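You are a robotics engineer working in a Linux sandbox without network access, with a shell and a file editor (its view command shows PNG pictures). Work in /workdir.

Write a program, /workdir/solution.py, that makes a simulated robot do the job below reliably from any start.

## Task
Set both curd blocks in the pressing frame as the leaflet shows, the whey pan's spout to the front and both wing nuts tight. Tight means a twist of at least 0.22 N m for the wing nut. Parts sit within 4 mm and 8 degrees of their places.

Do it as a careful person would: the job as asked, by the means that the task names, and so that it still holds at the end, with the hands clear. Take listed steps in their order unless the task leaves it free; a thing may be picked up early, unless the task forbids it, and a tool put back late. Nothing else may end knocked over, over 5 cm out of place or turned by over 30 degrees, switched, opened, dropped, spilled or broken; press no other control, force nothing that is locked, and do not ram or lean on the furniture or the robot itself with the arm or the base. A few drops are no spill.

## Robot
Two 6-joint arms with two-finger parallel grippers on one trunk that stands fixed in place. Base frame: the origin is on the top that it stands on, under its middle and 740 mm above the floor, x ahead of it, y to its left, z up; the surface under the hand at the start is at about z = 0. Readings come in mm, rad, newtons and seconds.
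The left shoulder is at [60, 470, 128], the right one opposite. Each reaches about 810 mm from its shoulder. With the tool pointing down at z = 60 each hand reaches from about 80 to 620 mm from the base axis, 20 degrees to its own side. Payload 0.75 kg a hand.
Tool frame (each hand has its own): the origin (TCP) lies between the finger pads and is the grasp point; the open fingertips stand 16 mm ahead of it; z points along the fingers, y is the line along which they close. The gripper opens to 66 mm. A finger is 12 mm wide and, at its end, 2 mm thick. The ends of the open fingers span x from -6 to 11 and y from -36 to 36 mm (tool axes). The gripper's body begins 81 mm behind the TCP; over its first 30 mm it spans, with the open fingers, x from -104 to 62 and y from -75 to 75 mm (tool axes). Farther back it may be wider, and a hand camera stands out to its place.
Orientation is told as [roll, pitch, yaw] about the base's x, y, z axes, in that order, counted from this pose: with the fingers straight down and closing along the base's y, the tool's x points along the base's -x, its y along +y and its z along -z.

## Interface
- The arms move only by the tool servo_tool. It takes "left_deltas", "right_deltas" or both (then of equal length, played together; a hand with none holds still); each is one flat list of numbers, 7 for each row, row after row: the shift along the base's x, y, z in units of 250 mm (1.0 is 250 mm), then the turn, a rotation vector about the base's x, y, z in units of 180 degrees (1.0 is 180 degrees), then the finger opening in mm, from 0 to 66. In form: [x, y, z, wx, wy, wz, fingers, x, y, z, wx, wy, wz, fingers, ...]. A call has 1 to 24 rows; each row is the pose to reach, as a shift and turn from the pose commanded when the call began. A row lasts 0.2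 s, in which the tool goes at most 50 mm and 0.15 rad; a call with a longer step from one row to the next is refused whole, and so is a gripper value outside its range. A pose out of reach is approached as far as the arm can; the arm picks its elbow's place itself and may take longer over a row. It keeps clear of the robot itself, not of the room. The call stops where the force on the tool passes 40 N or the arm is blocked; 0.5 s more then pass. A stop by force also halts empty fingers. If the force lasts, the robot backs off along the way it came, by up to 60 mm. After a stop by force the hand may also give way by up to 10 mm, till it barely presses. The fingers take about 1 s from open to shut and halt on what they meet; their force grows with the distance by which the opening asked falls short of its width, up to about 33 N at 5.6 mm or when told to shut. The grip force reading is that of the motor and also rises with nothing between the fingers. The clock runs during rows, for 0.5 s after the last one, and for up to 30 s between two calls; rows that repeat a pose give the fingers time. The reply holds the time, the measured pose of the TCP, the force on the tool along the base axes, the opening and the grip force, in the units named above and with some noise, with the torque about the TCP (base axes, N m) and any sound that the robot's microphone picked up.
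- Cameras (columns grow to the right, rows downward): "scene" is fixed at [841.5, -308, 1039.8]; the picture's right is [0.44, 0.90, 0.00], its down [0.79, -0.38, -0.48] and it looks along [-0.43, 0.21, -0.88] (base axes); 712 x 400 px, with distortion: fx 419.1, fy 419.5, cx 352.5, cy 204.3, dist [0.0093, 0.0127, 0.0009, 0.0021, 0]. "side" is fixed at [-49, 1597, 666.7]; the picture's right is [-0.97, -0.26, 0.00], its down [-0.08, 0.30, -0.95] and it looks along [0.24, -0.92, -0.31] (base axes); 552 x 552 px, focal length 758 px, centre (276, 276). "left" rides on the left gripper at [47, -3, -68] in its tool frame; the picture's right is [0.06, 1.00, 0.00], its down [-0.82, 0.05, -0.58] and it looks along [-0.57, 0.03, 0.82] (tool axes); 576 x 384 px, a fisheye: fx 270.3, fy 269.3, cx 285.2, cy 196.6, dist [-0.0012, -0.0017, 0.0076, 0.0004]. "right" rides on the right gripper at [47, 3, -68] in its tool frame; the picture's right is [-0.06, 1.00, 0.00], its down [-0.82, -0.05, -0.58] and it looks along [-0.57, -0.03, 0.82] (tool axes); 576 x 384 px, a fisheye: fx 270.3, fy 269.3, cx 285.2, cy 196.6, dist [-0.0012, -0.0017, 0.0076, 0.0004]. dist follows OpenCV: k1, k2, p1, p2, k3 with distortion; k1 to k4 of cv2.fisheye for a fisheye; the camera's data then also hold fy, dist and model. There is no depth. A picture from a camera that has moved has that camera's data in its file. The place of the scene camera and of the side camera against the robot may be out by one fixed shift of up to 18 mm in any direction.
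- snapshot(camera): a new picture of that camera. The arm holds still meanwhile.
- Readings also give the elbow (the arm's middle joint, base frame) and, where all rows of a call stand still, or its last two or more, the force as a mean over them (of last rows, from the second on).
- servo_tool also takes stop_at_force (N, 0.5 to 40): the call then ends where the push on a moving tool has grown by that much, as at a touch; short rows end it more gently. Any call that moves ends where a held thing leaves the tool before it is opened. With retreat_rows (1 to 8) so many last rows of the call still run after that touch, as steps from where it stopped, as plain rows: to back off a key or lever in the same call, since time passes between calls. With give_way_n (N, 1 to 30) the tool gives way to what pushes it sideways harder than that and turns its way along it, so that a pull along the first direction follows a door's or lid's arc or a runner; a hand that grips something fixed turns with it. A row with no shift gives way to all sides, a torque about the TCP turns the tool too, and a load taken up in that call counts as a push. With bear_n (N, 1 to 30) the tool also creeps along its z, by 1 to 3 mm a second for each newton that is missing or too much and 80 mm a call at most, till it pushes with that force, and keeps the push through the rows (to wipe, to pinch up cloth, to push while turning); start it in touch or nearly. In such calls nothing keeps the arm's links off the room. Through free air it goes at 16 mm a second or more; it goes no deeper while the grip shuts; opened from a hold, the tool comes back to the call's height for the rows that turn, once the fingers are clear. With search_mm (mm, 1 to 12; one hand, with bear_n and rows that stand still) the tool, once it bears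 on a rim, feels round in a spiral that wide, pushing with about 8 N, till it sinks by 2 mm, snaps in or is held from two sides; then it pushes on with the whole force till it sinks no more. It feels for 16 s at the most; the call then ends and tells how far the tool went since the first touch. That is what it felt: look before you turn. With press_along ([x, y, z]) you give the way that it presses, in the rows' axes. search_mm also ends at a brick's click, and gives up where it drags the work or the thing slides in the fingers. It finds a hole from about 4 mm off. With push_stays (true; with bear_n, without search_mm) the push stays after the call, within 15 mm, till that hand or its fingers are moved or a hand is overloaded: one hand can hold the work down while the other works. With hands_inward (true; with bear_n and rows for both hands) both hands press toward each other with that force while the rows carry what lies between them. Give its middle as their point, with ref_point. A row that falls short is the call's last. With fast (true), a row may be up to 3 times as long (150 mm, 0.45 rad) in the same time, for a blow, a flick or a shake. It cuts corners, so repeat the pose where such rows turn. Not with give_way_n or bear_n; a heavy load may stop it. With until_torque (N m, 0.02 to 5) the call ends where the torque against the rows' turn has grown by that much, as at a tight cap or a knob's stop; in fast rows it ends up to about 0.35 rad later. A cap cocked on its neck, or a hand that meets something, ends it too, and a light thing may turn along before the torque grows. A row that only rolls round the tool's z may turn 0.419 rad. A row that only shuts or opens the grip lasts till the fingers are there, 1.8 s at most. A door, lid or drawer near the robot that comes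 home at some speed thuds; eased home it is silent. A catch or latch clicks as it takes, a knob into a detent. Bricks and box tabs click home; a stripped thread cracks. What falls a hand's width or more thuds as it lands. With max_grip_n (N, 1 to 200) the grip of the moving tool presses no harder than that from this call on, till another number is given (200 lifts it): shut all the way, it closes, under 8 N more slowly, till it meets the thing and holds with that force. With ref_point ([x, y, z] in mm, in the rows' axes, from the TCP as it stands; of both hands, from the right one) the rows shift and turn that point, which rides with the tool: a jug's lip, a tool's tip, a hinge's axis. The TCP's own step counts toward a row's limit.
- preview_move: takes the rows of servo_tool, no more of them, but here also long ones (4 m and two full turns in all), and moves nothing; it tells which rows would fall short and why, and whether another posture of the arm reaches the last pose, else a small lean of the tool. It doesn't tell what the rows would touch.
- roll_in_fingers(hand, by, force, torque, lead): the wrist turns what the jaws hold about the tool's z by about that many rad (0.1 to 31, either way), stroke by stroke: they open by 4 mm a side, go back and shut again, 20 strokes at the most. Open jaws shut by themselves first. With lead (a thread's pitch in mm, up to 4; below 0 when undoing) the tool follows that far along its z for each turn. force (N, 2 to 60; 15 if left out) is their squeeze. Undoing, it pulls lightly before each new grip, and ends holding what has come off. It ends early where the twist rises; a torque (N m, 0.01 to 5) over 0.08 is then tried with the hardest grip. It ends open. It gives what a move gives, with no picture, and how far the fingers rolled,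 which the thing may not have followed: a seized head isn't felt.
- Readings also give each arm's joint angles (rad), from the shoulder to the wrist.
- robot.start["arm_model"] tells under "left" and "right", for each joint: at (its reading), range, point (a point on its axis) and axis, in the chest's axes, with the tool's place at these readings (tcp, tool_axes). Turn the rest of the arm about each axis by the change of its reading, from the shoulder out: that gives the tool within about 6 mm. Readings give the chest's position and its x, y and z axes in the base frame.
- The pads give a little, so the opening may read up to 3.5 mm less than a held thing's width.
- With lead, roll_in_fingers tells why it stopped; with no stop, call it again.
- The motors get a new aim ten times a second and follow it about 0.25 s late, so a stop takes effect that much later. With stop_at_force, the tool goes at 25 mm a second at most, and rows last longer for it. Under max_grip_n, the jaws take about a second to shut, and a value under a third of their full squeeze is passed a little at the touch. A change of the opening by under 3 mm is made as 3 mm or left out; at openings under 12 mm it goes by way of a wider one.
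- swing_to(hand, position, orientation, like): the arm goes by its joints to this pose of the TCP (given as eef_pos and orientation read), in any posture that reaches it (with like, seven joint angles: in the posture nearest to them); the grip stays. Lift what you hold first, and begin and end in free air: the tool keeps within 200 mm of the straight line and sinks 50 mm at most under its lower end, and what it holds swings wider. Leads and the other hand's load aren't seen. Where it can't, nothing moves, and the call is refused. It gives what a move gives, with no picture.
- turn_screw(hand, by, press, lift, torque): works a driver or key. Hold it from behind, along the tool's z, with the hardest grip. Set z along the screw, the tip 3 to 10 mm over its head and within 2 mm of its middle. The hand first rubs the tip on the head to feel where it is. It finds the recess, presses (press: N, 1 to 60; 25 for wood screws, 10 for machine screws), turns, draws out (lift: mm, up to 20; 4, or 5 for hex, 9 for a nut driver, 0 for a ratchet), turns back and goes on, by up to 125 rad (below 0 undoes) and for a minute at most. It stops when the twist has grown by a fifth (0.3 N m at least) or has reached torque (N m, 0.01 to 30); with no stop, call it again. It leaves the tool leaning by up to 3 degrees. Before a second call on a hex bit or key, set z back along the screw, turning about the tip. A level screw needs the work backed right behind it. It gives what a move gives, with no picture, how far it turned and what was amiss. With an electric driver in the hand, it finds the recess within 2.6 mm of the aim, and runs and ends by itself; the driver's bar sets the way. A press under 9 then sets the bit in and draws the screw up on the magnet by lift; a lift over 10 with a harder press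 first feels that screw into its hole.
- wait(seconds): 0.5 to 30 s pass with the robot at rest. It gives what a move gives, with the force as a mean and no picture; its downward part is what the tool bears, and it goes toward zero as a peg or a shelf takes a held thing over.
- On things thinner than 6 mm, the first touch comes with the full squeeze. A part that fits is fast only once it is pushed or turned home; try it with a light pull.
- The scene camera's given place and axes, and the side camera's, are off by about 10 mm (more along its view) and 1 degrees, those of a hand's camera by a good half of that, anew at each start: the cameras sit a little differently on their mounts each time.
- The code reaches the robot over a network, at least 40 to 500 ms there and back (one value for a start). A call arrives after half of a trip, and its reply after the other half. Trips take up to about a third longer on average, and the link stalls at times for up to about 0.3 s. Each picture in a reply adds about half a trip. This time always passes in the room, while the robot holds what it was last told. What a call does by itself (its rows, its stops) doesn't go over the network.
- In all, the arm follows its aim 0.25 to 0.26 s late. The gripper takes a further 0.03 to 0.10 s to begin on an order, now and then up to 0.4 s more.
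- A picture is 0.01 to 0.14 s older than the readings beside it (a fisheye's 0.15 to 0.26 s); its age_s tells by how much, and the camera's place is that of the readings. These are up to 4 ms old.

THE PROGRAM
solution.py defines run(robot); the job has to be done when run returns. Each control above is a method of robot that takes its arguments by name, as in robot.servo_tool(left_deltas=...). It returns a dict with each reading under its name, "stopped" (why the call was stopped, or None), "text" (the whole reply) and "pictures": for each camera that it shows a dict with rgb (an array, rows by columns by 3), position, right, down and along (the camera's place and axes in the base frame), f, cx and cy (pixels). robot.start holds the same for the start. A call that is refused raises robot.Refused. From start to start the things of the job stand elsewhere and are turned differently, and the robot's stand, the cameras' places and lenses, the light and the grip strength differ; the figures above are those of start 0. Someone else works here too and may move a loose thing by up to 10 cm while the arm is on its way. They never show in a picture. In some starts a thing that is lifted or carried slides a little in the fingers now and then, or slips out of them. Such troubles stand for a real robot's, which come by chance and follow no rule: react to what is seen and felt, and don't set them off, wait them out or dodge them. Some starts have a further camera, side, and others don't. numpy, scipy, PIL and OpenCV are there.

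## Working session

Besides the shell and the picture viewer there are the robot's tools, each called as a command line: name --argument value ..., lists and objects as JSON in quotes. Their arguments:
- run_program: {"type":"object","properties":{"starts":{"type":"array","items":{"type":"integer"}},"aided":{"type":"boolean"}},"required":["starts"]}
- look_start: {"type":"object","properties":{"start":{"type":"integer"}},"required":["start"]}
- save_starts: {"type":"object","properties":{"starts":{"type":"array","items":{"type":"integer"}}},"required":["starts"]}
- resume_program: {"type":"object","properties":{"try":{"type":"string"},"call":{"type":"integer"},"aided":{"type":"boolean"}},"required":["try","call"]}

Start 0 reads:
clock: 0.0
left_eef_pos: [279.3, 79.3, 288.7]
left_orientation: [0.01, 0.007, 0.0]
left_wrist_force: [0.1, 0.3, 0.2]
left_torque: [-0.01, 0.0, 0.02]
left_grip_width: 66.0
left_grasp_force: 0.0
left_joint angles: [1.059, 0.393, 0.0, 0.819, 0.002, 1.943, 1.058]
left_elbow: [143.2, 322.0, 383.0]
right_eef_pos: [316.9, -159.2, 289.2]
right_orientation: [-0.009, 0.005, -0.005]
right_wrist_force: [0.0, -0.8, 0.1]
right_torque: [-0.03, 0.01, 0.0]
right_grip_width: 66.0
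right_grasp_force: 0.0
right_joint angles: [0.881, 0.192, 0.0, 1.117, -0.002, 1.843, 0.885]
right_elbow: [133.9, -381.2, 411.0]
chest position: [-0.1, 0.1, 127.8]
chest axes: [[1.0, 0.0, 0.0], [0.0, 1.0, 0.0], [0.0, 0.0, 1.0]]
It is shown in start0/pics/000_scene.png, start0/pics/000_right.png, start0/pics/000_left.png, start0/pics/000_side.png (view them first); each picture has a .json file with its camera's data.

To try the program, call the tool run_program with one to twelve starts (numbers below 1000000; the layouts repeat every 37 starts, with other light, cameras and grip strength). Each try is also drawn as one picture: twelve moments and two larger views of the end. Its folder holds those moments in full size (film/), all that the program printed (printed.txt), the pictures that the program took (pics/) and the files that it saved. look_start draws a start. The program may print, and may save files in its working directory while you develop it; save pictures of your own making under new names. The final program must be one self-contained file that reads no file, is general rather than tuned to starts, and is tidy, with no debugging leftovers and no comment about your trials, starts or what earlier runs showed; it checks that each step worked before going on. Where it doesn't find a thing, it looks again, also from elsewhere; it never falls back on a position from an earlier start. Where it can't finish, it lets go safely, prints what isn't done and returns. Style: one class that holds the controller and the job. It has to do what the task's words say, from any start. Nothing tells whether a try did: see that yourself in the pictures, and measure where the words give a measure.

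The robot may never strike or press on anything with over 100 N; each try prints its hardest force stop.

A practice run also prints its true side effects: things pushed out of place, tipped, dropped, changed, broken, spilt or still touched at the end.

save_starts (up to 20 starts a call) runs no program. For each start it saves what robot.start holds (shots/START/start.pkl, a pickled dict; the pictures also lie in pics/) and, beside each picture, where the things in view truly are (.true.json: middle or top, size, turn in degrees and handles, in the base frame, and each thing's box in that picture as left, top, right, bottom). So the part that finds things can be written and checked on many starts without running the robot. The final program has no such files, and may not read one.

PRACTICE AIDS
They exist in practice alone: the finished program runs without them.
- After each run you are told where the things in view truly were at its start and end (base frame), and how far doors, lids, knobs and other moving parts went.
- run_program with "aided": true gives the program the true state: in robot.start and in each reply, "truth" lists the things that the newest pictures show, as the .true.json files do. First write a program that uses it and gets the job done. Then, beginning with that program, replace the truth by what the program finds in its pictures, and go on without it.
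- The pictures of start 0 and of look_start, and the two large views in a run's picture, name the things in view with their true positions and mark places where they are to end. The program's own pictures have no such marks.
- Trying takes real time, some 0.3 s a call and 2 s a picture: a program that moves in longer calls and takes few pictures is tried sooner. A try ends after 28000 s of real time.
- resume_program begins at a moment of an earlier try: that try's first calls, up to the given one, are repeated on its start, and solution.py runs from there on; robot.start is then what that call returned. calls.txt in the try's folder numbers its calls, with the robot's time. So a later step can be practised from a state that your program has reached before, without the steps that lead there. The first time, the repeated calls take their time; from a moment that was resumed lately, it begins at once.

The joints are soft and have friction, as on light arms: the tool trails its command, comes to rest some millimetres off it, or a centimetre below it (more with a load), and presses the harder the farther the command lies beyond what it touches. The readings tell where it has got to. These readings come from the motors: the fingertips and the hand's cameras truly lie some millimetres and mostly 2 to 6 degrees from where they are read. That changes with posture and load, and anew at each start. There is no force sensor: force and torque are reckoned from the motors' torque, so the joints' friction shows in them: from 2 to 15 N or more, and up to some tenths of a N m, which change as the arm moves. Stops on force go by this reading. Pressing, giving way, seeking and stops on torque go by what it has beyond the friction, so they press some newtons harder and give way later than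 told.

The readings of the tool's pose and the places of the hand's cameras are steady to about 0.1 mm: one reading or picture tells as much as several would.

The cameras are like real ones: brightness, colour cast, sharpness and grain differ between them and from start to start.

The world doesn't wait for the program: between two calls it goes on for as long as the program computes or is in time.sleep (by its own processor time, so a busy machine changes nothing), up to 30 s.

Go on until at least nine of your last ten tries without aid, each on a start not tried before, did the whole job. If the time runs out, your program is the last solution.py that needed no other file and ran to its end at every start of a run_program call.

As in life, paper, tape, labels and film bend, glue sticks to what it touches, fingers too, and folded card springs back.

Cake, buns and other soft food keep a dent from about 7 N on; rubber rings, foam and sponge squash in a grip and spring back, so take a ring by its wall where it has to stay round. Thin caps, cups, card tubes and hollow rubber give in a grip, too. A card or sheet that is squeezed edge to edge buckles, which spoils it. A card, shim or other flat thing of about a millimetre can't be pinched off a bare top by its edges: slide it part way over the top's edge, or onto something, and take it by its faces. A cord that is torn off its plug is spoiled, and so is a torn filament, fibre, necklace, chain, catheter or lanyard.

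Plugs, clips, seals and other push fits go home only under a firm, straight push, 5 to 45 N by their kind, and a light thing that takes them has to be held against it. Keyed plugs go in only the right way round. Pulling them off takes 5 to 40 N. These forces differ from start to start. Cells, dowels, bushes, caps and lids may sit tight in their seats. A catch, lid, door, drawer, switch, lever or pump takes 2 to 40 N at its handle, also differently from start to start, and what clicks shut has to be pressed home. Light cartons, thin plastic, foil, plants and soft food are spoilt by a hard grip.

```bash
cd /workdir; ls -laR . | head -50; cat start0/pics/*.json; nproc; free -g; python3 -V
```

```text
.:
total 16
drwxr-xr-x  4 agent agent 4096 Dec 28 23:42 .
drwxr-xr-x 22 root  root  4096 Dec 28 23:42 ..
drwxr-xr-x  2 agent agent 4096 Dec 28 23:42 pics
drwxr-xr-x  3 agent agent 4096 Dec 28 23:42 start0

./pics:
total 8
drwxr-xr-x 2 agent agent 4096 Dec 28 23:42 .
drwxr-xr-x 4 agent agent 4096 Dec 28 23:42 ..

./start0:
total 12
drwxr-xr-x 3 agent agent 4096 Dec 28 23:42 .
drwxr-xr-x 4 agent agent 4096 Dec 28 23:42 ..
drwxr-xr-x 2 agent agent 4096 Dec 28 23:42 pics

./start0/pics:
total 1556
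drwxr-xr-x 2 agent agent   4096 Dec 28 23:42 .
drwxr-xr-x 3 agent agent   4096 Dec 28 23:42 ..
-rw-r--r-- 1 agent agent    270 Jan  1  1970 000_left.json
-rw-r--r-- 1 agent agent 294635 Jan  1  1970 000_left.png
-rw-r--r-- 1 agent agent    275 Jan  1  1970 000_right.json
-rw-r--r-- 1 agent agent 355910 Jan  1  1970 000_right.png
-rw-r--r-- 1 agent agent    273 Jan  1  1970 000_scene.json
-rw-r--r-- 1 agent agent 411940 Jan  1  1970 000_scene.png
-rw-r--r-- 1 agent agent    197 Jan  1  1970 000_side.json
-rw-r--r-- 1 agent agent 503059 Jan  1  1970 000_side.png
{"position": [231.7, 76.6, 357.5], "right": [-0.0595, 0.9982, 0.0106], "down": [0.8201, 0.0429, 0.5705], "along": [0.569, 0.0426, -0.8213], "f": 270.3, "cx": 285.2, "cy": 196.6, "fy": 269.3, "dist": [-0.0012, -0.0017, 0.0076, 0.0004], "model": "fisheye", "age_s": 0.196}{"position": [270.4, -154.9, 358.4], "right": [0.0646, 0.9978, -0.0081], "down": [0.8193, -0.0483, 0.5713], "along": [0.5697, -0.0435, -0.8207], "f": 270.3, "cx": 285.2, "cy": 196.6, "fy": 269.3, "dist": [-0.0012, -0.0017, 0.0076, 0.0004], "model": "fisheye", "age_s": 0.231}{"position": [841.5, -308.0, 1039.8], "right": [0.4366, 0.8997, 0.0], "down": [0.7909, -0.3838, -0.4766], "along": [-0.4288, 0.2081, -0.8791], "f": 419.1, "cx": 352.5, "cy": 204.3, "fy": 419.5, "dist": [0.0093, 0.0127, 0.0009, 0.0021, 0], "model": "radial", "age_s": 0.077}{"position": [-49.0, 1597.0, 666.7], "right": [-0.9665, -0.2566, 0.0], "down": [-0.0802, 0.3019, -0.9499], "along": [0.2438, -0.9181, -0.3124], "f": 758.3, "cx": 276.0, "cy": 276.0, "age_s": 0.082}2
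               total        used        free      shared  buff/cache   available
Mem:               3           0           3           0           0           3
Swap:              0           0           0
Python 3.13.15
```

View /workdir/start0/pics/000_scene.png

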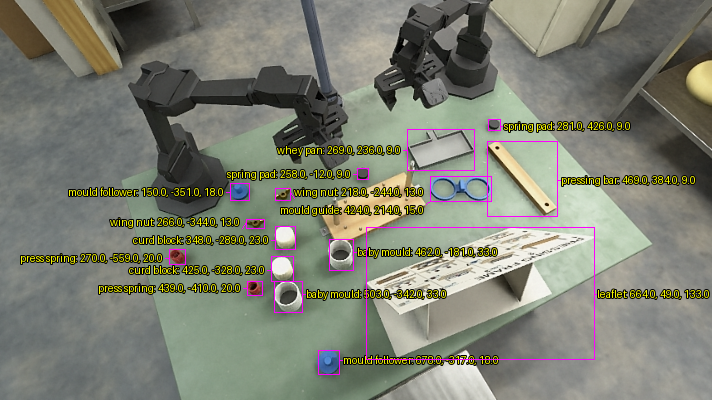

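View /workdir/start0/pics/000_right.png

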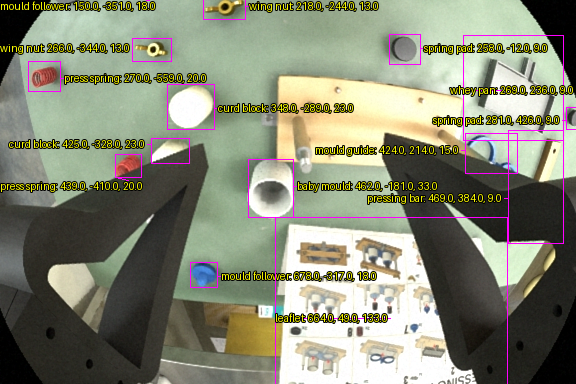

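View /workdir/start0/pics/000_left.png

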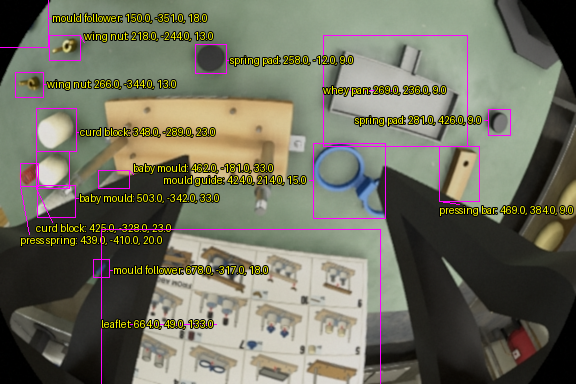

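View /workdir/start0/pics/000_side.png

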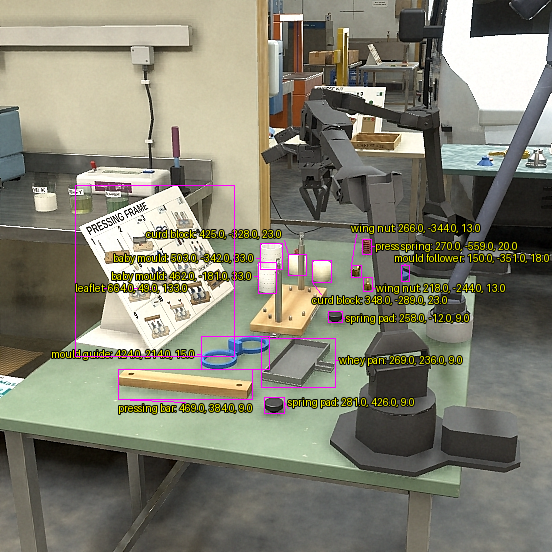

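save_starts --starts '[0,1,2,3,4,5,6,7,8,9,10,11,12,13,14,15,16,17,18,19]'

```text
shots/0: start.pkl, pics/000_scene.true.json, pics/000_right.true.json, pics/000_left.true.json, pics/000_side.true.json
shots/1: start.pkl, pics/000_scene.true.json, pics/000_right.true.json, pics/000_left.true.json, pics/000_side.true.json
shots/2: start.pkl, pics/000_scene.true.json, pics/000_right.true.json, pics/000_left.true.json, pics/000_side.true.json
shots/3: start.pkl, pics/000_scene.true.json, pics/000_right.true.json, pics/000_left.true.json, pics/000_side.true.json
shots/4: start.pkl, pics/000_scene.true.json, pics/000_right.true.json, pics/000_left.true.json, pics/000_side.true.json
shots/5: start.pkl, pics/000_scene.true.json, pics/000_right.true.json, pics/000_left.true.json, pics/000_side.true.json
shots/6: start.pkl, pics/000_scene.true.json, pics/000_right.true.json, pics/000_left.true.json, pics/000_side.true.json
shots/7: start.pkl, pics/000_scene.true.json, pics/000_right.true.json, pics/000_left.true.json, pics/000_side.true.json
shots/8: start.pkl, pics/000_scene.true.json, pics/000_right.true.json, pics/000_left.true.json, pics/000_side.true.json
shots/9: start.pkl, pics/000_scene.true.json, pics/000_right.true.json, pics/000_left.true.json, pics/000_side.true.json
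shots/10: start.pkl, pics/000_scene.true.json, pics/000_right.true.json, pics/000_left.true.json, pics/000_side.true.json
shots/11: start.pkl, pics/000_scene.true.json, pics/000_right.true.json, pics/000_left.true.json, pics/000_side.true.json
shots/12: start.pkl, pics/000_scene.true.json, pics/000_right.true.json, pics/000_left.true.json, pics/000_side.true.json
shots/13: start.pkl, pics/000_scene.true.json, pics/000_right.true.json, pics/000_left.true.json, pics/000_side.true.json
shots/14: start.pkl, pics/000_scene.true.json, pics/000_right.true.json, pics/000_left.true.json, pics/000_side.true.json
shots/15: start.pkl, pics/000_scene.true.json, pics/000_right.true.json, pics/000_left.true.json, pics/000_side.true.json
shots/16: start.pkl, pics/000_scene.true.json, pics/000_right.true.json, pics/000_left.true.json, pics/000_side.true.json
shots/17: start.pkl, pics/000_scene.true.json, pics/000_right.true.json, pics/000_left.true.json, pics/000_side.true.json
shots/18: start.pkl, pics/000_scene.true.json, pics/000_right.true.json, pics/000_left.true.json, pics/000_side.true.json
shots/19: start.pkl, pics/000_scene.true.json, pics/000_right.true.json, pics/000_left.true.json, pics/000_side.true.json
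```

look_start --start 1

```text
clock: 0.0
left_eef_pos: [285.7, 210.2, 290.0]
left_orientation: [0.008, 0.005, 0.0]
left_wrist_force: [0.0, -0.1, 0.8]
left_torque: [0.0, 0.02, 0.02]
left_grip_width: 65.9
left_grasp_force: 0.0
left_joint angles: [0.855, -0.024, 0.0, 1.393, 0.0, 1.784, 0.855]
left_elbow: [94.1, 429.9, 429.1]
right_eef_pos: [300.7, -469.8, 326.4]
right_orientation: [-0.002, 0.005, -0.002]
right_wrist_force: [0.2, -0.1, 0.4]
right_torque: [-0.01, -0.01, 0.0]
right_grip_width: 65.9
right_grasp_force: 0.1
right_joint angles: [0.002, -0.335, 0.0, 1.583, -0.002, 1.901, 0.003]
right_elbow: [18.0, -470.0, 430.8]
chest position: [0.1, -0.0, 128.0]
chest axes: [[1.0, 0.0, 0.0], [0.0, 1.0, 0.0], [0.0, 0.0, 1.0]]
pictures: runs/002_start1/pics/000_scene.png, runs/002_start1/pics/000_right.png, runs/002_start1/pics/000_left.png, runs/002_start1/pics/000_side.png
```

```bash
cd /workdir; ls shots/0 shots/0/pics; python3 -c "
import json,pickle
d=json.load(open('shots/0/pics/000_scene.true.json'))
print(type(d))
for t in (d if isinstance(d,list) else d.items()): print(t)
s=pickle.load(open('shots/0/start.pkl','rb'))
for k,v in s.items():
    if k=='pictures':
        for c,p in v.items(): print(c,{a:(b if a!='rgb' else b.shape) for a,b in p.items()})
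    else: print(k,v)
"; pip list 2>/dev/null; which gcc g++ cc
```

```text
shots/0:
pics
start.pkl

shots/0/pics:
000_left.json
000_left.png
000_left.true.json
000_right.json
000_right.png
000_right.true.json
000_scene.json
000_scene.png
000_scene.true.json
000_side.json
000_side.png
000_side.true.json
<class 'dict'>
('time_s', 0.0)
('things', [{'name': 'whey pan', 'centre': [269.0, 236.0, 9.0], 'size': [178.0, 116.0, 18.0], 'yaw': -96.0, 'tilt': 0, 'foot_top_z': [0.0, 18.0], 'box': [407, 129, 474, 170]}, {'name': 'mould guide', 'centre': [424.0, 214.0, 15.0], 'size': [170.0, 74.0, 30.0], 'yaw': 63.0, 'tilt': 0, 'foot_top_z': [0.0, 30.0], 'box': [430, 176, 491, 201]}, {'name': 'baby mould', 'centre': [462.0, -181.0, 33.0], 'size': [59.0, 59.0, 66.0], 'yaw': 122.0, 'tilt': 0, 'foot_top_z': [0.0, 66.0], 'box': [329, 239, 353, 270]}, {'name': 'curd block', 'centre': [348.0, -289.0, 23.0], 'size': [49.0, 49.0, 46.0], 'yaw': -72.0, 'tilt': 0, 'foot_top_z': [0.0, 46.0], 'box': [275, 226, 295, 249]}, {'name': 'mould follower', 'centre': [678.0, -317.0, 18.0], 'size': [50.0, 50.0, 36.0], 'yaw': -125.0, 'tilt': 0, 'foot_top_z': [0.0, 36.0], 'box': [318, 350, 339, 374]}, {'name': 'press spring', 'centre': [270.0, -559.0, 20.0], 'size': [29.0, 28.0, 40.0], 'yaw': 52.0, 'tilt': 0, 'foot_top_z': [0.0, 40.0], 'box': [169, 249, 185, 264]}, {'name': 'spring pad', 'centre': [258.0, -12.0, 9.0], 'size': [34.0, 34.0, 18.0], 'yaw': 103.0, 'tilt': 0, 'foot_top_z': [0.0, 18.0], 'box': [357, 168, 368, 179]}, {'name': 'baby mould', 'centre': [503.0, -342.0, 33.0], 'size': [59.0, 59.0, 66.0], 'yaw': -9.0, 'tilt': 0, 'foot_top_z': [0.0, 66.0], 'box': [274, 281, 302, 312]}, {'name': 'curd block', 'centre': [425.0, -328.0, 23.0], 'size': [49.0, 49.0, 46.0], 'yaw': -92.0, 'tilt': 0, 'foot_top_z': [0.0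, 46.0], 'box': [271, 256, 293, 281]}, {'name': 'mould follower', 'centre': [150.0, -351.0, 18.0], 'size': [50.0, 50.0, 36.0], 'yaw': 15.0, 'tilt': 0, 'foot_top_z': [0.0, 36.0], 'box': [230, 183, 249, 200]}, {'name': 'press spring', 'centre': [439.0, -410.0, 20.0], 'size': [29.0, 28.0, 40.0], 'yaw': 47.0, 'tilt': 0, 'foot_top_z': [0.0, 40.0], 'box': [247, 281, 262, 295]}, {'name': 'spring pad', 'centre': [281.0, 426.0, 9.0], 'size': [34.0, 34.0, 18.0], 'yaw': -151.0, 'tilt': 0, 'foot_top_z': [0.0, 18.0], 'box': [488, 119, 500, 130]}, {'name': 'pressing bar', 'centre': [469.0, 384.0, 9.0], 'size': [256.0, 36.0, 18.0], 'yaw': 2.0, 'tilt': 0, 'foot_top_z': [0.0, 18.0], 'box': [487, 141, 557, 216]}, {'name': 'wing nut', 'centre': [218.0, -244.0, 13.0], 'size': [50.0, 21.0, 25.0], 'yaw': -81.0, 'tilt': 0, 'foot_top_z': [0.0, 25.0], 'box': [275, 188, 290, 200]}, {'name': 'wing nut', 'centre': [266.0, -344.0, 13.0], 'size': [50.0, 21.0, 25.0], 'yaw': -109.0, 'tilt': 0, 'foot_top_z': [0.0, 25.0], 'box': [246, 219, 264, 228]}, {'name': 'leaflet', 'centre': [664.0, 49.0, 133.0], 'size': [420.0, 193.0, 265.0], 'yaw': -95.0, 'tilt': 0, 'foot_top_z': [0.0, 265.0], 'box': [366, 227, 594, 359]}])
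stopped None
text clock: 0.0
left_eef_pos: [279.3, 79.3, 288.7]
left_orientation: [0.01, 0.007, 0.0]
left_wrist_force: [0.1, 0.3, 0.2]
left_torque: [-0.01, 0.0, 0.02]
left_grip_width: 66.0
left_grasp_force: 0.0
left_joint angles: [1.059, 0.393, 0.0, 0.819, 0.002, 1.943, 1.058]
left_elbow: [143.2, 322.0, 383.0]
right_eef_pos: [316.9, -159.2, 289.2]
right_orientation: [-0.009, 0.005, -0.005]
right_wrist_force: [0.0, -0.8, 0.1]
right_torque: [-0.03, 0.01, 0.0]
right_grip_width: 66.0
right_grasp_force: 0.0
right_joint angles: [0.881, 0.192, 0.0, 1.117, -0.002, 1.843, 0.885]
right_elbow: [133.9, -381.2, 411.0]
chest position: [-0.1, 0.1, 127.8]
chest axes: [[1.0, 0.0, 0.0], [0.0, 1.0, 0.0], [0.0, 0.0, 1.0]]
clock 0.0
left_eef_pos [279.3, 79.3, 288.7]
left_orientation [0.01, 0.007, 0.0]
left_wrist_force [0.1, 0.3, 0.2]
left_torque [-0.01, 0.0, 0.02]
left_grip_width 66.0
left_grasp_force 0.0
left_joint angles [1.059, 0.393, 0.0, 0.819, 0.002, 1.943, 1.058]
left_elbow [143.2, 322.0, 383.0]
right_eef_pos [316.9, -159.2, 289.2]
right_orientation [-0.009, 0.005, -0.005]
right_wrist_force [0.0, -0.8, 0.1]
right_torque [-0.03, 0.01, 0.0]
right_grip_width 66.0
right_grasp_force 0.0
right_joint angles [0.881, 0.192, 0.0, 1.117, -0.002, 1.843, 0.885]
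right_elbow [133.9, -381.2, 411.0]
chest position [-0.1, 0.1, 127.8]
chest axes [[1.0, 0.0, 0.0], [0.0, 1.0, 0.0], [0.0, 0.0, 1.0]]
scene {'position': array([ 841.5, -308. , 1039.8]), 'right': array([0.4366, 0.8997, 0.    ]), 'down': array([ 0.7909, -0.3838, -0.4766]), 'along': array([-0.4288,  0.2081, -0.8791]), 'f': 419.1, 'cx': 352.5, 'cy': 204.3, 'fy': 419.5, 'dist': array([0.0093, 0.0127, 0.0009, 0.0021, 0.    ]), 'model': 'radial', 'age_s': 0.077, 'rgb': (400, 712, 3)}
right {'position': array([ 270.4, -154.9,  358.4]), 'right': array([ 0.0646,  0.9978, -0.0081]), 'down': array([ 0.8193, -0.0483,  0.5713]), 'along': array([ 0.5697, -0.0435, -0.8207]), 'f': 270.3, 'cx': 285.2, 'cy': 196.6, 'fy': 269.3, 'dist': array([-0.0012, -0.0017,  0.0076,  0.0004]), 'model': 'fisheye', 'age_s': 0.231, 'rgb': (384, 576, 3)}
left {'position': array([231.7,  76.6, 357.5]), 'right': array([-0.0595,  0.9982,  0.0106]), 'down': array([0.8201, 0.0429, 0.5705]), 'along': array([ 0.569 ,  0.0426, -0.8213]), 'f': 270.3, 'cx': 285.2, 'cy': 196.6, 'fy': 269.3, 'dist': array([-0.0012, -0.0017,  0.0076,  0.0004]), 'model': 'fisheye', 'age_s': 0.196, 'rgb': (384, 576, 3)}
side {'position': array([ -49. , 1597. ,  666.7]), 'right': array([-0.9665, -0.2566,  0.    ]), 'down': array([-0.0802,  0.3019, -0.9499]), 'along': array([ 0.2438, -0.9181, -0.3124]), 'f': 758.3, 'cx': 276.0, 'cy': 276.0, 'age_s': 0.082, 'rgb': (552, 552, 3)}
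arm_model {'left': {'at': [1.05889, 0.39183, 0.0, 0.81873, 0.00122, 1.94308, 1.05784], 'range': [[-3.05433, 3.05433], [-1.81514, 1.22173], [0.0, 0.0], [0.03491, 3.10669], [-3.05433, 3.05433], [-1.8326, 2.19911], [-3.05433, 3.05433]], 'point': [[60.0, 470.0, -48.0], [60.0, 470.0, 0.0], [60.0, 470.0, 0.0], [143.1, 322.1, 254.6], [234.8, 159.0, 325.0], [280.6, 77.4, 360.3], [279.9, 78.4, 255.6]], 'axis': [[0.0, 0.0, -1.0], [0.8718, 0.4898, 0.0], [0.0, 0.0, 0.0], [0.8718, 0.4898, 0.0], [-0.4584, 0.8159, -0.3525], [0.872, 0.4894, -0.0012], [0.0069, -0.0099, 0.9999]], 'slides': [False, False, False, False, False, False, False], 'tcp': [279.3, 79.3, 160.6], 'tool_axes': [[-1.0, 0.0007, 0.0061], [0.0008, 1.0, 0.0099], [-0.0061, 0.0099, -0.9999]]}, 'right': {'at': [0.88052, 0.19129, 0.0, 1.11736, -0.00105, 1.84289, 0.88488], 'range': [[-3.05433, 3.05433], [-1.81514, 1.22173], [0.0, 0.0], [0.03491, 3.10669], [-3.05433, 3.05433], [-1.8326, 2.19911], [-3.05433, 3.05433]], 'point': [[60.0, -470.0, -48.0], [60.0, -470.0, 0.0], [60.0, -470.0, 0.0], [133.5, -380.9, 283.2], [256.5, -232.0, 335.1], [318.0, -157.5, 361.0], [317.4, -158.4, 256.2]], 'axis': [[0.0, 0.0, 1.0], [-0.7711, 0.6367, 0.0], [0.0, 0.0, 0.0], [-0.7711, 0.6367, 0.0], [0.615, 0.7447, 0.2591], [-0.7709, 0.6369, -0.0009], [-0.0057, -0.0084, -0.9999]], 'slides': [False, False, False, False, False, False, False], 'tcp': [317.0, -159.2, 161.2], 'tool_axes': [[-1.0, 0.0054, 0.0048], [0.0054, 1.0, -0.0084], [-0.0049, -0.0084, -1.0]]}}which: no gcc in (/usr/local/sbin:/usr/local/bin:/usr/sbin:/usr/bin:/sbin:/bin)
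which: no g++ in (/usr/local/sbin:/usr/local/bin:/usr/sbin:/usr/bin:/sbin:/bin)
which: no cc in (/usr/local/sbin:/usr/local/bin:/usr/sbin:/usr/bin:/sbin:/bin)
```

save_starts --starts '[20,21,22,23,24,25,26,27,28,29,30,31,32,33,34,35,36]'

```text
shots/20: start.pkl, pics/000_scene.true.json, pics/000_right.true.json, pics/000_left.true.json, pics/000_side.true.json
shots/21: start.pkl, pics/000_scene.true.json, pics/000_right.true.json, pics/000_left.true.json, pics/000_side.true.json
shots/22: start.pkl, pics/000_scene.true.json, pics/000_right.true.json, pics/000_left.true.json, pics/000_side.true.json
shots/23: start.pkl, pics/000_scene.true.json, pics/000_right.true.json, pics/000_left.true.json, pics/000_side.true.json
shots/24: start.pkl, pics/000_scene.true.json, pics/000_right.true.json, pics/000_left.true.json, pics/000_side.true.json
shots/25: start.pkl, pics/000_scene.true.json, pics/000_right.true.json, pics/000_left.true.json, pics/000_side.true.json
shots/26: start.pkl, pics/000_scene.true.json, pics/000_right.true.json, pics/000_left.true.json, pics/000_side.true.json
shots/27: start.pkl, pics/000_scene.true.json, pics/000_right.true.json, pics/000_left.true.json, pics/000_side.true.json
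shots/28: start.pkl, pics/000_scene.true.json, pics/000_right.true.json, pics/000_left.true.json, pics/000_side.true.json
shots/29: start.pkl, pics/000_scene.true.json, pics/000_right.true.json, pics/000_left.true.json, pics/000_side.true.json
shots/30: start.pkl, pics/000_scene.true.json, pics/000_right.true.json, pics/000_left.true.json, pics/000_side.true.json
shots/31: start.pkl, pics/000_scene.true.json, pics/000_right.true.json, pics/000_left.true.json, pics/000_side.true.json
shots/32: start.pkl, pics/000_scene.true.json, pics/000_right.true.json, pics/000_left.true.json, pics/000_side.true.json
shots/33: start.pkl, pics/000_scene.true.json, pics/000_right.true.json, pics/000_left.true.json, pics/000_side.true.json
shots/34: start.pkl, pics/000_scene.true.json, pics/000_right.true.json, pics/000_left.true.json, pics/000_side.true.json
shots/35: start.pkl, pics/000_scene.true.json, pics/000_right.true.json, pics/000_left.true.json, pics/000_side.true.json
shots/36: start.pkl, pics/000_scene.true.json, pics/000_right.true.json, pics/000_left.true.json, pics/000_side.true.json
```

View /workdir/runs/002_start1/pics/000_scene.png

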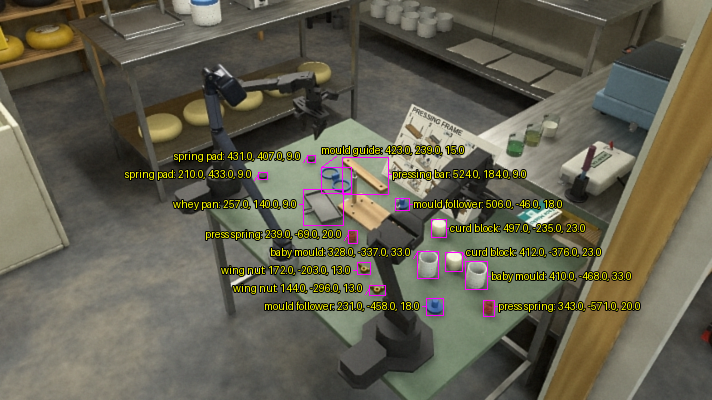

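```bash
cd /workdir; mkdir -p dev tmp; cat > dev/sheet.py <<'E'
import pickle,numpy as np,cv2,json,sys
def load(i): return pickle.load(open(f'/workdir/shots/{i}/start.pkl','rb'))
for k in range(0,37,9):
    ims=[]
    for i in range(k,k+9):
        if i<37:
            im=load(i)['pictures']['scene']['rgb'].copy()
            im=cv2.resize(im,(640,360),interpolation=cv2.INTER_AREA)
            cv2.putText(im,str(i),(5,25),0,0.9,(255,255,0),2)
        else: im=np.zeros((360,640,3),np.uint8)
        ims.append(im)
    cv2.imwrite(f'/workdir/tmp/sheet{k}.png',np.vstack([np.hstack(ims[r*3:r*3+3]) for r in range(3)])[:,:,::-1])
for i in range(37):
    s=load(i)
    print(i,{c:(p['rgb'].shape[:2],round(p['f'])) for c,p in s['pictures'].items()},s['pictures']['scene']['position'],s['left_eef_pos'],s['right_eef_pos'],s['arm_model']['left']['point'][1],s['chest position'])
E
python3 dev/sheet.py
```

```text
0 {'scene': ((400, 712), 419), 'right': ((384, 576), 270), 'left': ((384, 576), 270), 'side': ((552, 552), 758)} [ 841.5 -308.  1039.8] [279.3, 79.3, 288.7] [316.9, -159.2, 289.2] [60.0, 470.0, 0.0] [-0.1, 0.1, 127.8]
1 {'scene': ((400, 712), 542), 'right': ((384, 576), 270), 'left': ((384, 576), 270), 'side': ((552, 552), 758)} [ -690.3 -1088.1  1274.3] [285.7, 210.2, 290.0] [300.7, -469.8, 326.4] [60.0, 470.0, 0.0] [0.1, -0.0, 128.0]
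2 {'scene': ((400, 712), 425), 'right': ((384, 576), 270), 'left': ((384, 576), 270), 'side': ((552, 552), 639)} [-170.5  534.   956.8] [315.1, 162.8, 289.4] [269.7, -107.2, 314.3] [60.0, 470.0, 0.0] [-0.0, -0.1, 127.8]
3 {'scene': ((400, 712), 453), 'right': ((384, 576), 270), 'left': ((384, 576), 270), 'side': ((552, 552), 471)} [ -26.7  634.3 1016. ] [328.6, 259.3, 289.7] [284.8, -55.5, 287.4] [60.0, 470.0, 0.0] [-0.1, 0.1, 128.1]
4 {'scene': ((400, 712), 431), 'right': ((384, 576), 270), 'left': ((384, 576), 270), 'side': ((552, 552), 652)} [ -62.9 -489.6 1000.2] [385.2, 435.0, 289.7] [300.6, -470.0, 326.1] [60.0, 470.0, 0.0] [-0.0, 0.0, 128.1]
5 {'scene': ((400, 712), 410), 'right': ((384, 576), 270), 'left': ((384, 576), 270), 'side': ((552, 552), 758)} [  62.4 -468.2 1004.4] [280.4, 216.9, 312.5] [300.4, -470.2, 326.2] [60.0, 470.0, 0.0] [0.1, -0.0, 127.9]
6 {'scene': ((400, 712), 542), 'right': ((384, 576), 270), 'left': ((384, 576), 270), 'side': ((552, 552), 518)} [-140.1 -603.7 1295.3] [273.6, 97.5, 288.7] [276.9, -86.5, 288.3] [60.0, 470.0, 0.0] [-0.0, -0.1, 128.0]
7 {'scene': ((400, 712), 420), 'right': ((384, 576), 270), 'left': ((384, 576), 270), 'side': ((552, 552), 615)} [864.6 463.  780.6] [268.4, 111.8, 288.6] [268.4, -109.5, 288.8] [60.0, 470.0, 0.0] [0.1, 0.1, 128.0]
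8 {'scene': ((400, 712), 542), 'right': ((384, 576), 270), 'left': ((384, 576), 270), 'side': ((552, 552), 475)} [ -72.5 -904.7 1060.2] [328.0, 259.8, 289.3] [300.1, -470.0, 326.4] [60.0, 470.0, 0.0] [0.2, 0.0, 128.1]
9 {'scene': ((400, 712), 542), 'right': ((384, 576), 270), 'left': ((384, 576), 270), 'side': ((552, 552), 674)} [1003.5  475.7 1084.4] [275.2, 91.8, 288.5] [290.0, -203.7, 328.1] [60.0, 470.0, 0.0] [0.0, -0.1, 128.0]
10 {'scene': ((400, 712), 542), 'right': ((384, 576), 270), 'left': ((384, 576), 270), 'side': ((552, 552), 649)} [-366.  -706.7 1228.4] [293.2, 198.5, 330.6] [300.6, -470.5, 325.7] [60.0, 470.0, 0.0] [-0.1, -0.0, 128.0]
11 {'scene': ((400, 712), 542), 'right': ((384, 576), 270), 'left': ((384, 576), 270), 'side': ((552, 552), 758)} [-298.1  815.5 1117.3] [295.2, 196.7, 314.7] [280.1, -75.0, 287.5] [60.0, 470.0, 0.0] [-0.2, 0.0, 128.1]
12 {'scene': ((400, 712), 409), 'right': ((384, 576), 270), 'left': ((384, 576), 270), 'side': ((552, 552), 489)} [711.8 601.7 725. ] [271.7, 102.0, 288.3] [278.6, -80.1, 287.7] [60.0, 470.0, 0.0] [-0.0, -0.2, 128.0]
13 {'scene': ((400, 712), 542), 'right': ((384, 576), 270), 'left': ((384, 576), 270), 'side': ((552, 552), 537)} [ -273.6 -1213.9  1366.5] [283.3, 213.4, 313.3] [284.5, -57.3, 287.5] [60.0, 470.0, 0.0] [0.0, 0.1, 128.0]
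14 {'scene': ((400, 712), 459), 'right': ((384, 576), 270), 'left': ((384, 576), 270), 'side': ((552, 552), 758)} [ -46.5 -807.7  781.9] [305.8, 178.7, 288.7] [278.2, -81.8, 310.3] [60.0, 470.0, 0.0] [0.1, -0.1, 127.9]
15 {'scene': ((400, 712), 440), 'right': ((384, 576), 270), 'left': ((384, 576), 270), 'side': ((552, 552), 660)} [-115.5 -459.5  985.8] [266.3, 323.4, 356.1] [300.2, -469.9, 326.4] [60.0, 470.0, 0.0] [0.1, 0.1, 128.1]
16 {'scene': ((400, 712), 494), 'right': ((384, 576), 270), 'left': ((384, 576), 270), 'side': ((552, 552), 469)} [1010.5 -145.1  783. ] [311.2, 170.0, 289.2] [282.7, -64.6, 288.1] [60.0, 470.0, 0.0] [0.1, 0.1, 127.8]
17 {'scene': ((400, 712), 396), 'right': ((384, 576), 270), 'left': ((384, 576), 270), 'side': ((552, 552), 457)} [1097.8  440.   778.3] [292.4, 200.8, 289.5] [285.5, -53.1, 287.9] [60.0, 470.0, 0.0] [0.1, -0.0, 128.1]
18 {'scene': ((400, 712), 428), 'right': ((384, 576), 270), 'left': ((384, 576), 270), 'side': ((552, 552), 747)} [ 442.4 -772.4  713.5] [308.5, 174.4, 288.7] [283.1, -63.8, 288.1] [60.0, 470.0, 0.0] [0.2, 0.1, 127.9]
19 {'scene': ((400, 712), 508), 'right': ((384, 576), 270), 'left': ((384, 576), 270), 'side': ((552, 552), 581)} [1058.1  149.5  912. ] [360.0, 306.4, 289.1] [286.0, -51.3, 287.8] [60.0, 470.0, 0.0] [-0.1, 0.1, 127.9]
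20 {'scene': ((400, 712), 395), 'right': ((384, 576), 270), 'left': ((384, 576), 270), 'side': ((552, 552), 553)} [ 618.5 -500.1  898.6] [302.7, 183.8, 289.0] [282.7, -66.9, 288.2] [60.0, 470.0, 0.0] [-0.3, 0.1, 128.0]
21 {'scene': ((400, 712), 475), 'right': ((384, 576), 270), 'left': ((384, 576), 270), 'side': ((552, 552), 758)} [-95.6 579.5 877. ] [300.5, 470.2, 325.8] [294.4, -298.4, 341.3] [60.0, 470.0, 0.0] [-0.1, -0.0, 127.9]
22 {'scene': ((400, 712), 493), 'right': ((384, 576), 270), 'left': ((384, 576), 270), 'side': ((552, 552), 490)} [873.3  78.6 966.7] [291.7, 201.8, 311.5] [283.5, -63.4, 287.6] [60.0, 470.0, 0.0] [0.0, 0.1, 127.7]
23 {'scene': ((400, 712), 523), 'right': ((384, 576), 270), 'left': ((384, 576), 270), 'side': ((552, 552), 500)} [-118.5 -917.7 1162. ] [268.8, 110.3, 289.2] [272.5, -98.9, 288.5] [60.0, 470.0, 0.0] [-0.1, -0.0, 128.1]
24 {'scene': ((400, 712), 542), 'right': ((384, 576), 270), 'left': ((384, 576), 270), 'side': ((552, 552), 522)} [1156.5  523.3 1070.7] [273.6, 98.6, 288.0] [275.8, -90.8, 288.0] [60.0, 470.0, 0.0] [-0.2, 0.2, 128.0]
25 {'scene': ((400, 712), 494), 'right': ((384, 576), 270), 'left': ((384, 576), 270), 'side': ((552, 552), 495)} [-292.6  653.5  868.9] [308.9, 174.4, 289.3] [322.3, -147.7, 289.6] [60.0, 470.0, 0.0] [-0.0, -0.1, 127.9]
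26 {'scene': ((400, 712), 542), 'right': ((384, 576), 270), 'left': ((384, 576), 270), 'side': ((552, 552), 551)} [-406.1 -679.8 1329.3] [264.7, 119.6, 318.7] [272.1, -100.2, 288.5] [60.0, 470.0, 0.0] [0.1, 0.2, 128.2]
27 {'scene': ((400, 712), 507), 'right': ((384, 576), 270), 'left': ((384, 576), 270), 'side': ((552, 552), 758)} [-204.7 -688.3  738.5] [264.5, 118.1, 317.3] [283.3, -64.9, 288.6] [60.0, 470.0, 0.0] [-0.1, -0.0, 128.1]
28 {'scene': ((400, 712), 542), 'right': ((384, 576), 270), 'left': ((384, 576), 270), 'side': ((552, 552), 758)} [-544.4  772.2 1528.3] [261.4, 126.8, 322.0] [307.1, -176.8, 289.2] [60.0, 470.0, 0.0] [0.1, 0.0, 127.9]
29 {'scene': ((400, 712), 497), 'right': ((384, 576), 270), 'left': ((384, 576), 270), 'side': ((552, 552), 605)} [ 796.5 -134.1 1002.9] [292.6, 200.5, 289.9] [275.0, -90.6, 288.9] [60.0, 470.0, 0.0] [-0.0, -0.1, 127.8]
30 {'scene': ((400, 712), 440), 'right': ((384, 576), 270), 'left': ((384, 576), 270), 'side': ((552, 552), 544)} [  32.9 -475.7 1029.9] [317.2, 273.4, 310.7] [300.5, -469.9, 325.9] [60.0, 470.0, 0.0] [0.0, 0.0, 128.0]
31 {'scene': ((400, 712), 404), 'right': ((384, 576), 270), 'left': ((384, 576), 270), 'side': ((552, 552), 531)} [905.8 358.1 801.3] [268.8, 109.7, 288.8] [277.3, -87.3, 288.3] [60.0, 470.0, 0.0] [0.0, -0.0, 128.0]
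32 {'scene': ((400, 712), 379), 'right': ((384, 576), 270), 'left': ((384, 576), 270), 'side': ((552, 552), 656)} [966.8 585.6 725. ] [299.2, 190.2, 289.4] [276.6, -88.2, 288.7] [60.0, 470.0, 0.0] [0.0, 0.0, 128.2]
33 {'scene': ((400, 712), 449), 'right': ((384, 576), 270), 'left': ((384, 576), 270), 'side': ((552, 552), 666)} [-216.3  703.5  842.9] [305.5, 286.6, 290.3] [300.7, -470.3, 325.7] [60.0, 470.0, 0.0] [-0.1, -0.1, 128.0]
34 {'scene': ((400, 712), 424), 'right': ((384, 576), 270), 'left': ((384, 576), 270), 'side': ((552, 552), 758)} [ -84.2 -556.4 1033.1] [295.3, 196.1, 289.2] [274.4, -94.9, 288.3] [60.0, 470.0, 0.0] [-0.1, 0.1, 127.9]
35 {'scene': ((400, 712), 542), 'right': ((384, 576), 270), 'left': ((384, 576), 270), 'side': ((552, 552), 514)} [ 908.9  549.2 1200. ] [307.8, 176.8, 289.2] [319.9, -152.1, 288.6] [60.0, 470.0, 0.0] [-0.2, 0.0, 128.1]
36 {'scene': ((400, 712), 542), 'right': ((384, 576), 270), 'left': ((384, 576), 270), 'side': ((552, 552), 693)} [ -307.3 -1039.5  1573.1] [307.9, 176.3, 289.7] [271.2, -103.4, 288.5] [60.0, 470.0, 0.0] [0.0, -0.0, 127.9]
```

View /workdir/tmp/sheet0.png

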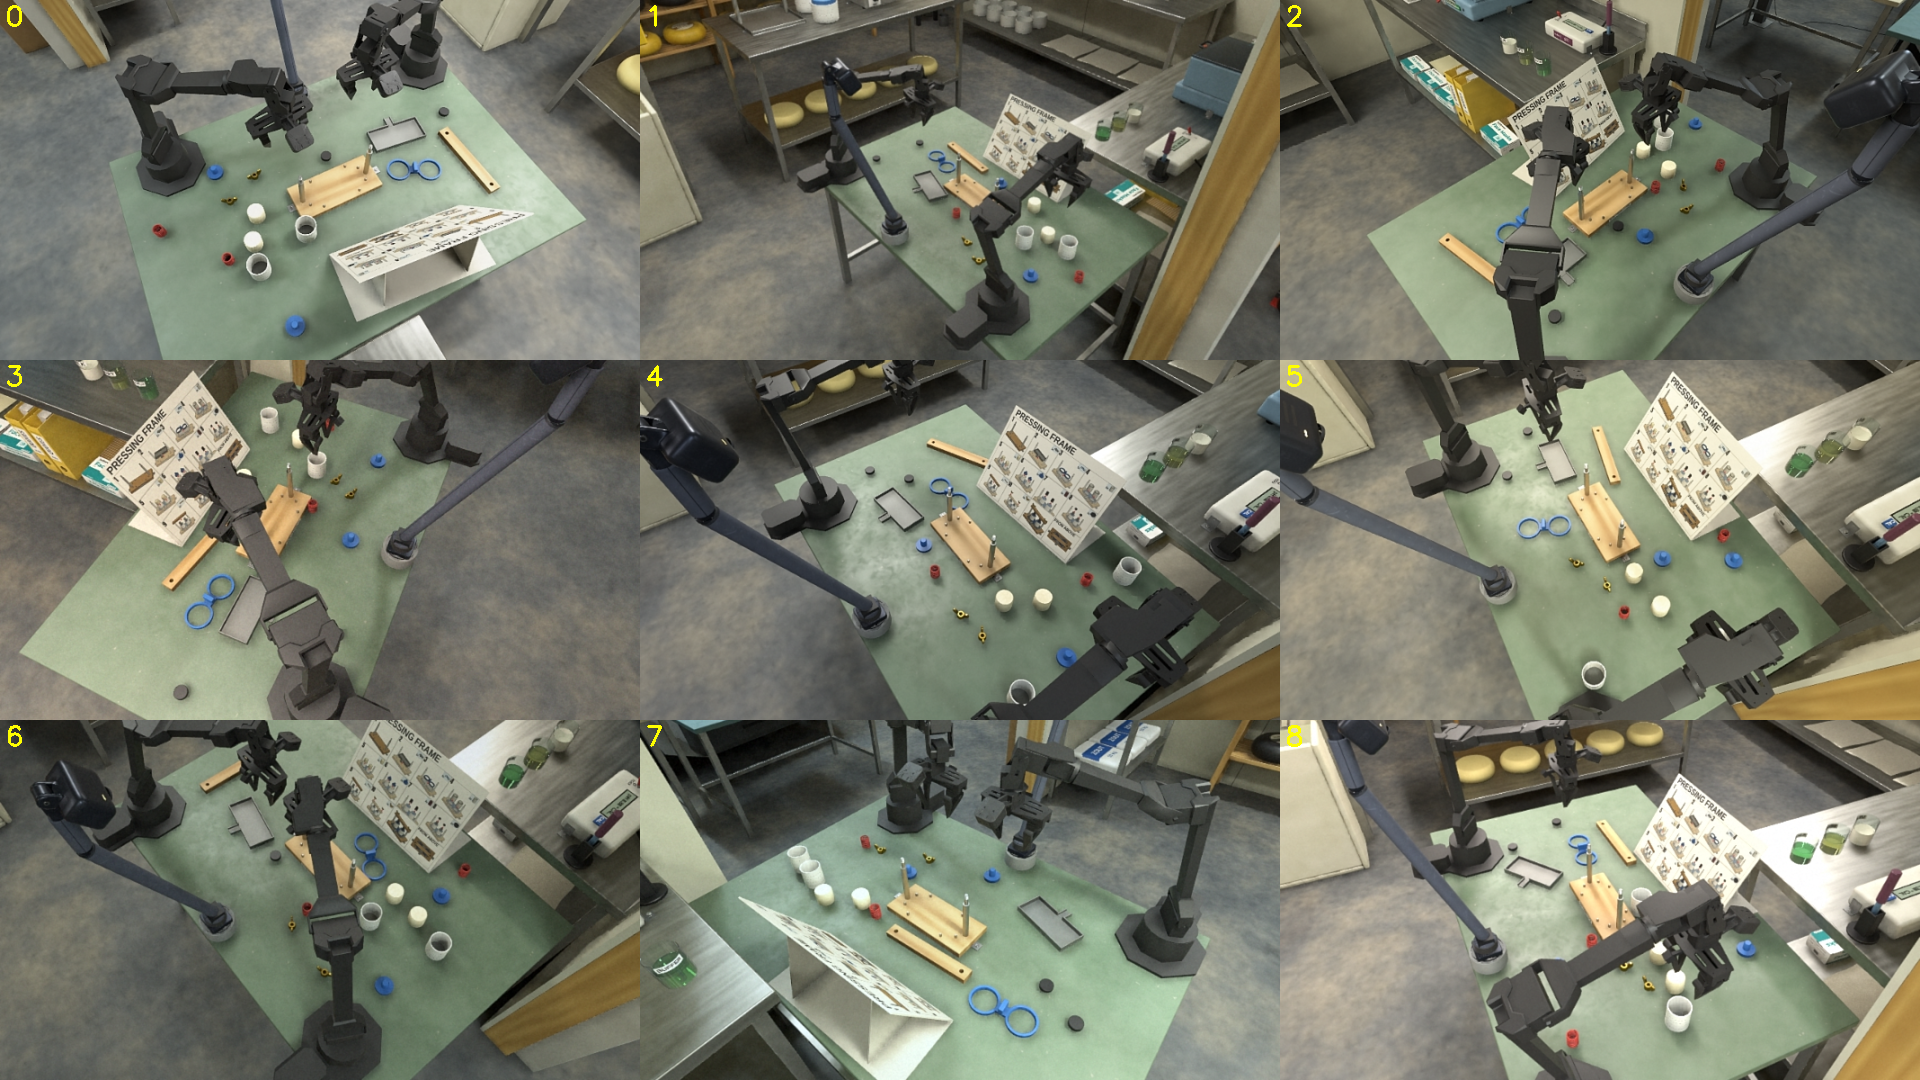

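```bash
cd /workdir; cat > dev/common.py <<'E'
import pickle,numpy as np,cv2,json,sys,glob
def load(i): return pickle.load(open(f'/workdir/shots/{i}/start.pkl','rb'))
def truth(i):
    out=[]
    for f in glob.glob(f'/workdir/shots/{i}/pics/*.true.json'):
        for t in json.load(open(f))['things']:
            if not any(o['name']==t['name'] and o.get('centre')==t.get('centre') for o in out): out.append(t)
    return out
E
cat > dev/lay.py <<'E'
from common import *
import collections
col={'whey pan':(128,128,128),'mould guide':(255,100,0),'baby mould':(200,200,200),'curd block':(180,255,255),'mould follower':(255,0,0),'press spring':(0,0,255),'spring pad':(0,0,0),'pressing bar':(60,150,220),'wing nut':(0,200,255),'leaflet':(255,255,255)}
ims=[]
st=collections.defaultdict(list)
for i in range(37):
    im=np.full((280,450,3),(110,150,110),np.uint8)
    P=lambda x,y:(int(225-y*0.3),int(270-x*0.3))
    T=truth(i)
    for t in T:
        st[t['name']].append(t['centre'][:2]+[t['yaw']]+t['size'])
        c=np.array(t['centre'][:2]);a=np.radians(t['yaw']);u=np.array([np.cos(a),np.sin(a)]);v=np.array([-u[1],u[0]])
        pts=[P(*(c+sx*u*t['size'][0]/2+sy*v*t['size'][1]/2)) for sx,sy in[(1,1),(1,-1),(-1,-1),(-1,1)]]
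        if t['size'][0]-t['size'][1]<3: cv2.circle(im,P(*c),int(t['size'][0]*0.15),col[t['name']],-1)
        else: cv2.fillPoly(im,[np.array(pts)],col.get(t['name'],(255,0,255)))
    cv2.circle(im,P(60,470),20,(40,40,40),2);cv2.circle(im,P(60,-470),20,(40,40,40),2)
    cv2.putText(im,f'{i} n={len(T)}',(5,20),0,0.6,(0,255,255),2)
    ims.append(im)
while len(ims)<40: ims.append(ims[0]*0)
for k in (0,20):
    cv2.imwrite(f'/workdir/tmp/lay{k}.png',np.vstack([np.hstack(ims[k+r*4:k+r*4+4]) for r in range(5)]))
for n,v in st.items():
    v=np.array(v);print(n,len(v),v.min(0),v.max(0))
print(np.array(st['whey pan'])[:,:3].T);print(np.array(st['mould guide'])[:,:3].T);print(np.array(st['pressing bar'])[:,:3].T);print(np.array(st['leaflet'])[:,:3].T)
E
cd dev; python3 lay.py
```

```text
whey pan 37 [ 104.  103. -117.  178.  116.   18.] [327. 364. -40. 178. 116.  18.]
mould guide 37 [ 196. -102. -110.  170.   74.   30.] [500. 421. 158. 170.  74.  30.]
baby mould 74 [ 127. -563. -179.   59.   59.   66.] [691.  74. 179.  59.  59.  66.]
curd block 74 [ 276. -458. -128.   49.   49.   46.] [534. -45. 179.  49.  49.  46.]
mould follower 74 [  43. -567. -179.   50.   50.   36.] [678. 136. 179.  50.  50.  36.]
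press spring 74 [  12. -617. -177.   29.   28.   40.] [670.  32. 165.  29.  28.  40.]
spring pad 74 [  52.  -48. -180.   34.   34.   18.] [597. 585. 175.  34.  34.  18.]
pressing bar 37 [ 358.  -17. -170.  256.   36.   18.] [628. 435. 121. 256.  36.  18.]
wing nut 74 [  88. -427. -129.   50.   21.   25.] [379. -35. 150.  50.  21.  25.]
leaflet 20 [ 544. -119.  -95.  420.  193.  265.] [687. 103. -80. 420. 193. 265.]
[[ 269.  257.  293.  296.  242.  327.  263.  165.  212.  152.  283.  235.
   279.  175.  254.  223.  303.  265.  260.  260.  198.  195.  169.  286.
   294.  104.  242.  161.  187.  193.  285.  286.  299.  165.  257.  301.
   175.]
 [ 236.  140.  230.  330.  311.  351.  233.  218.  287.  153.  262.  253.
   220.  181.  132.  217.  229.  364.  265.  296.  314.  103.  129.  217.
   255.  277.  201.  162.  276.  243.  286.  198.  248.  196.  147.  256.
   130.]
 [ -96. -106.  -90.  -88.  -84.  -95. -103. -108.  -52. -117.  -88.  -88.
   -98.  -56. -114.  -95.  -90.  -94.  -86. -101.  -54.  -98.  -75.  -90.
   -90. -105. -106.  -78.  -78.  -40.  -90.  -72.  -76.  -93.  -70.  -79.
   -94.]]
[[ 424.  423.  493.  420.  439.  196.  492.  480.  420.  321.  419.  374.
   425.  359.  413.  408.  416.  500.  381.  443.  442.  460.  370.  405.
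   474.  251.  386.  321.  356.  362.  398.  433.  463.  445.  418.  439.
   325.]
 [ 214.  239.  210.  353.  277.  129. -102.  265.  349.  204.  198.  296.
   185.  224.  384.  348.  201.  -25.  335.  234.  421.  247.  226.  245.
   333.  297.  215.  186.  280.  283.  334.  140.  169.  292.  237.  273.
   166.]
 [  63. -101.  -89.  -96.  -84.  158.   63.  -83.  -97.  -91.  -79.  -91.
   -87.  -78. -106. -103.  -91.  -70.  -91.  -65.  -86.  -20.  -88.  -88.
   130.  -86.  -86. -110.  -90.   94.   90.  -94.  -80.  -78.   96.  -90.
  -109.]]
[[ 469.  524.  481.  527.  580.  508.  361.  471.  540.  411.  534.  454.
   528.  535.  534.  512.  511.  628.  464.  551.  539.  438.  458.  511.
   479.  358.  480.  515.  480.  482.  505.  536.  597.  544.  535.  526.
   504.]
 [ 384.  184.  386.  242.  425.  296.  435.   23.  337.  137.  243.  285.
   195.  201.  176.  220.  210.  389.  210.  279.  291.  -17.  260.  144.
    76.  267.  159.  254.   89.  261.  150.  185.  333.  394.  140.   84.
   197.]
 [   2.  -95. -170.  -99.  -64. -103.   -1.  -87.   90.  -89.   95.  -91.
   -93.  -87.  -90.  -93.  -86. -105.  -94.  -90.  -87.  -99.  -88.  -89.
   121.   89.  -96.  -87.   91.   89.   85.  -83.  -95.  -90.  -90.  -87.
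    91.]]
[[ 664.  630.  584.  620.  682.  684.  677.  685.  639.  683.  687.  621.
   544.  642.  675.  627.  635.  671.  676.  678.]
 [  49. -119.  -90.  -54.  -99.  -71.  -99.  -23.   29.   34.  103.  -57.
    51.  -98.  -69.   10.    4.  -47.  -87.  -69.]
 [ -95.  -80.  -90.  -90.  -93.  -92.  -92.  -90.  -90.  -91.  -92.  -91.
   -90.  -91.  -88.  -89.  -90.  -90.  -91.  -90.]]
```

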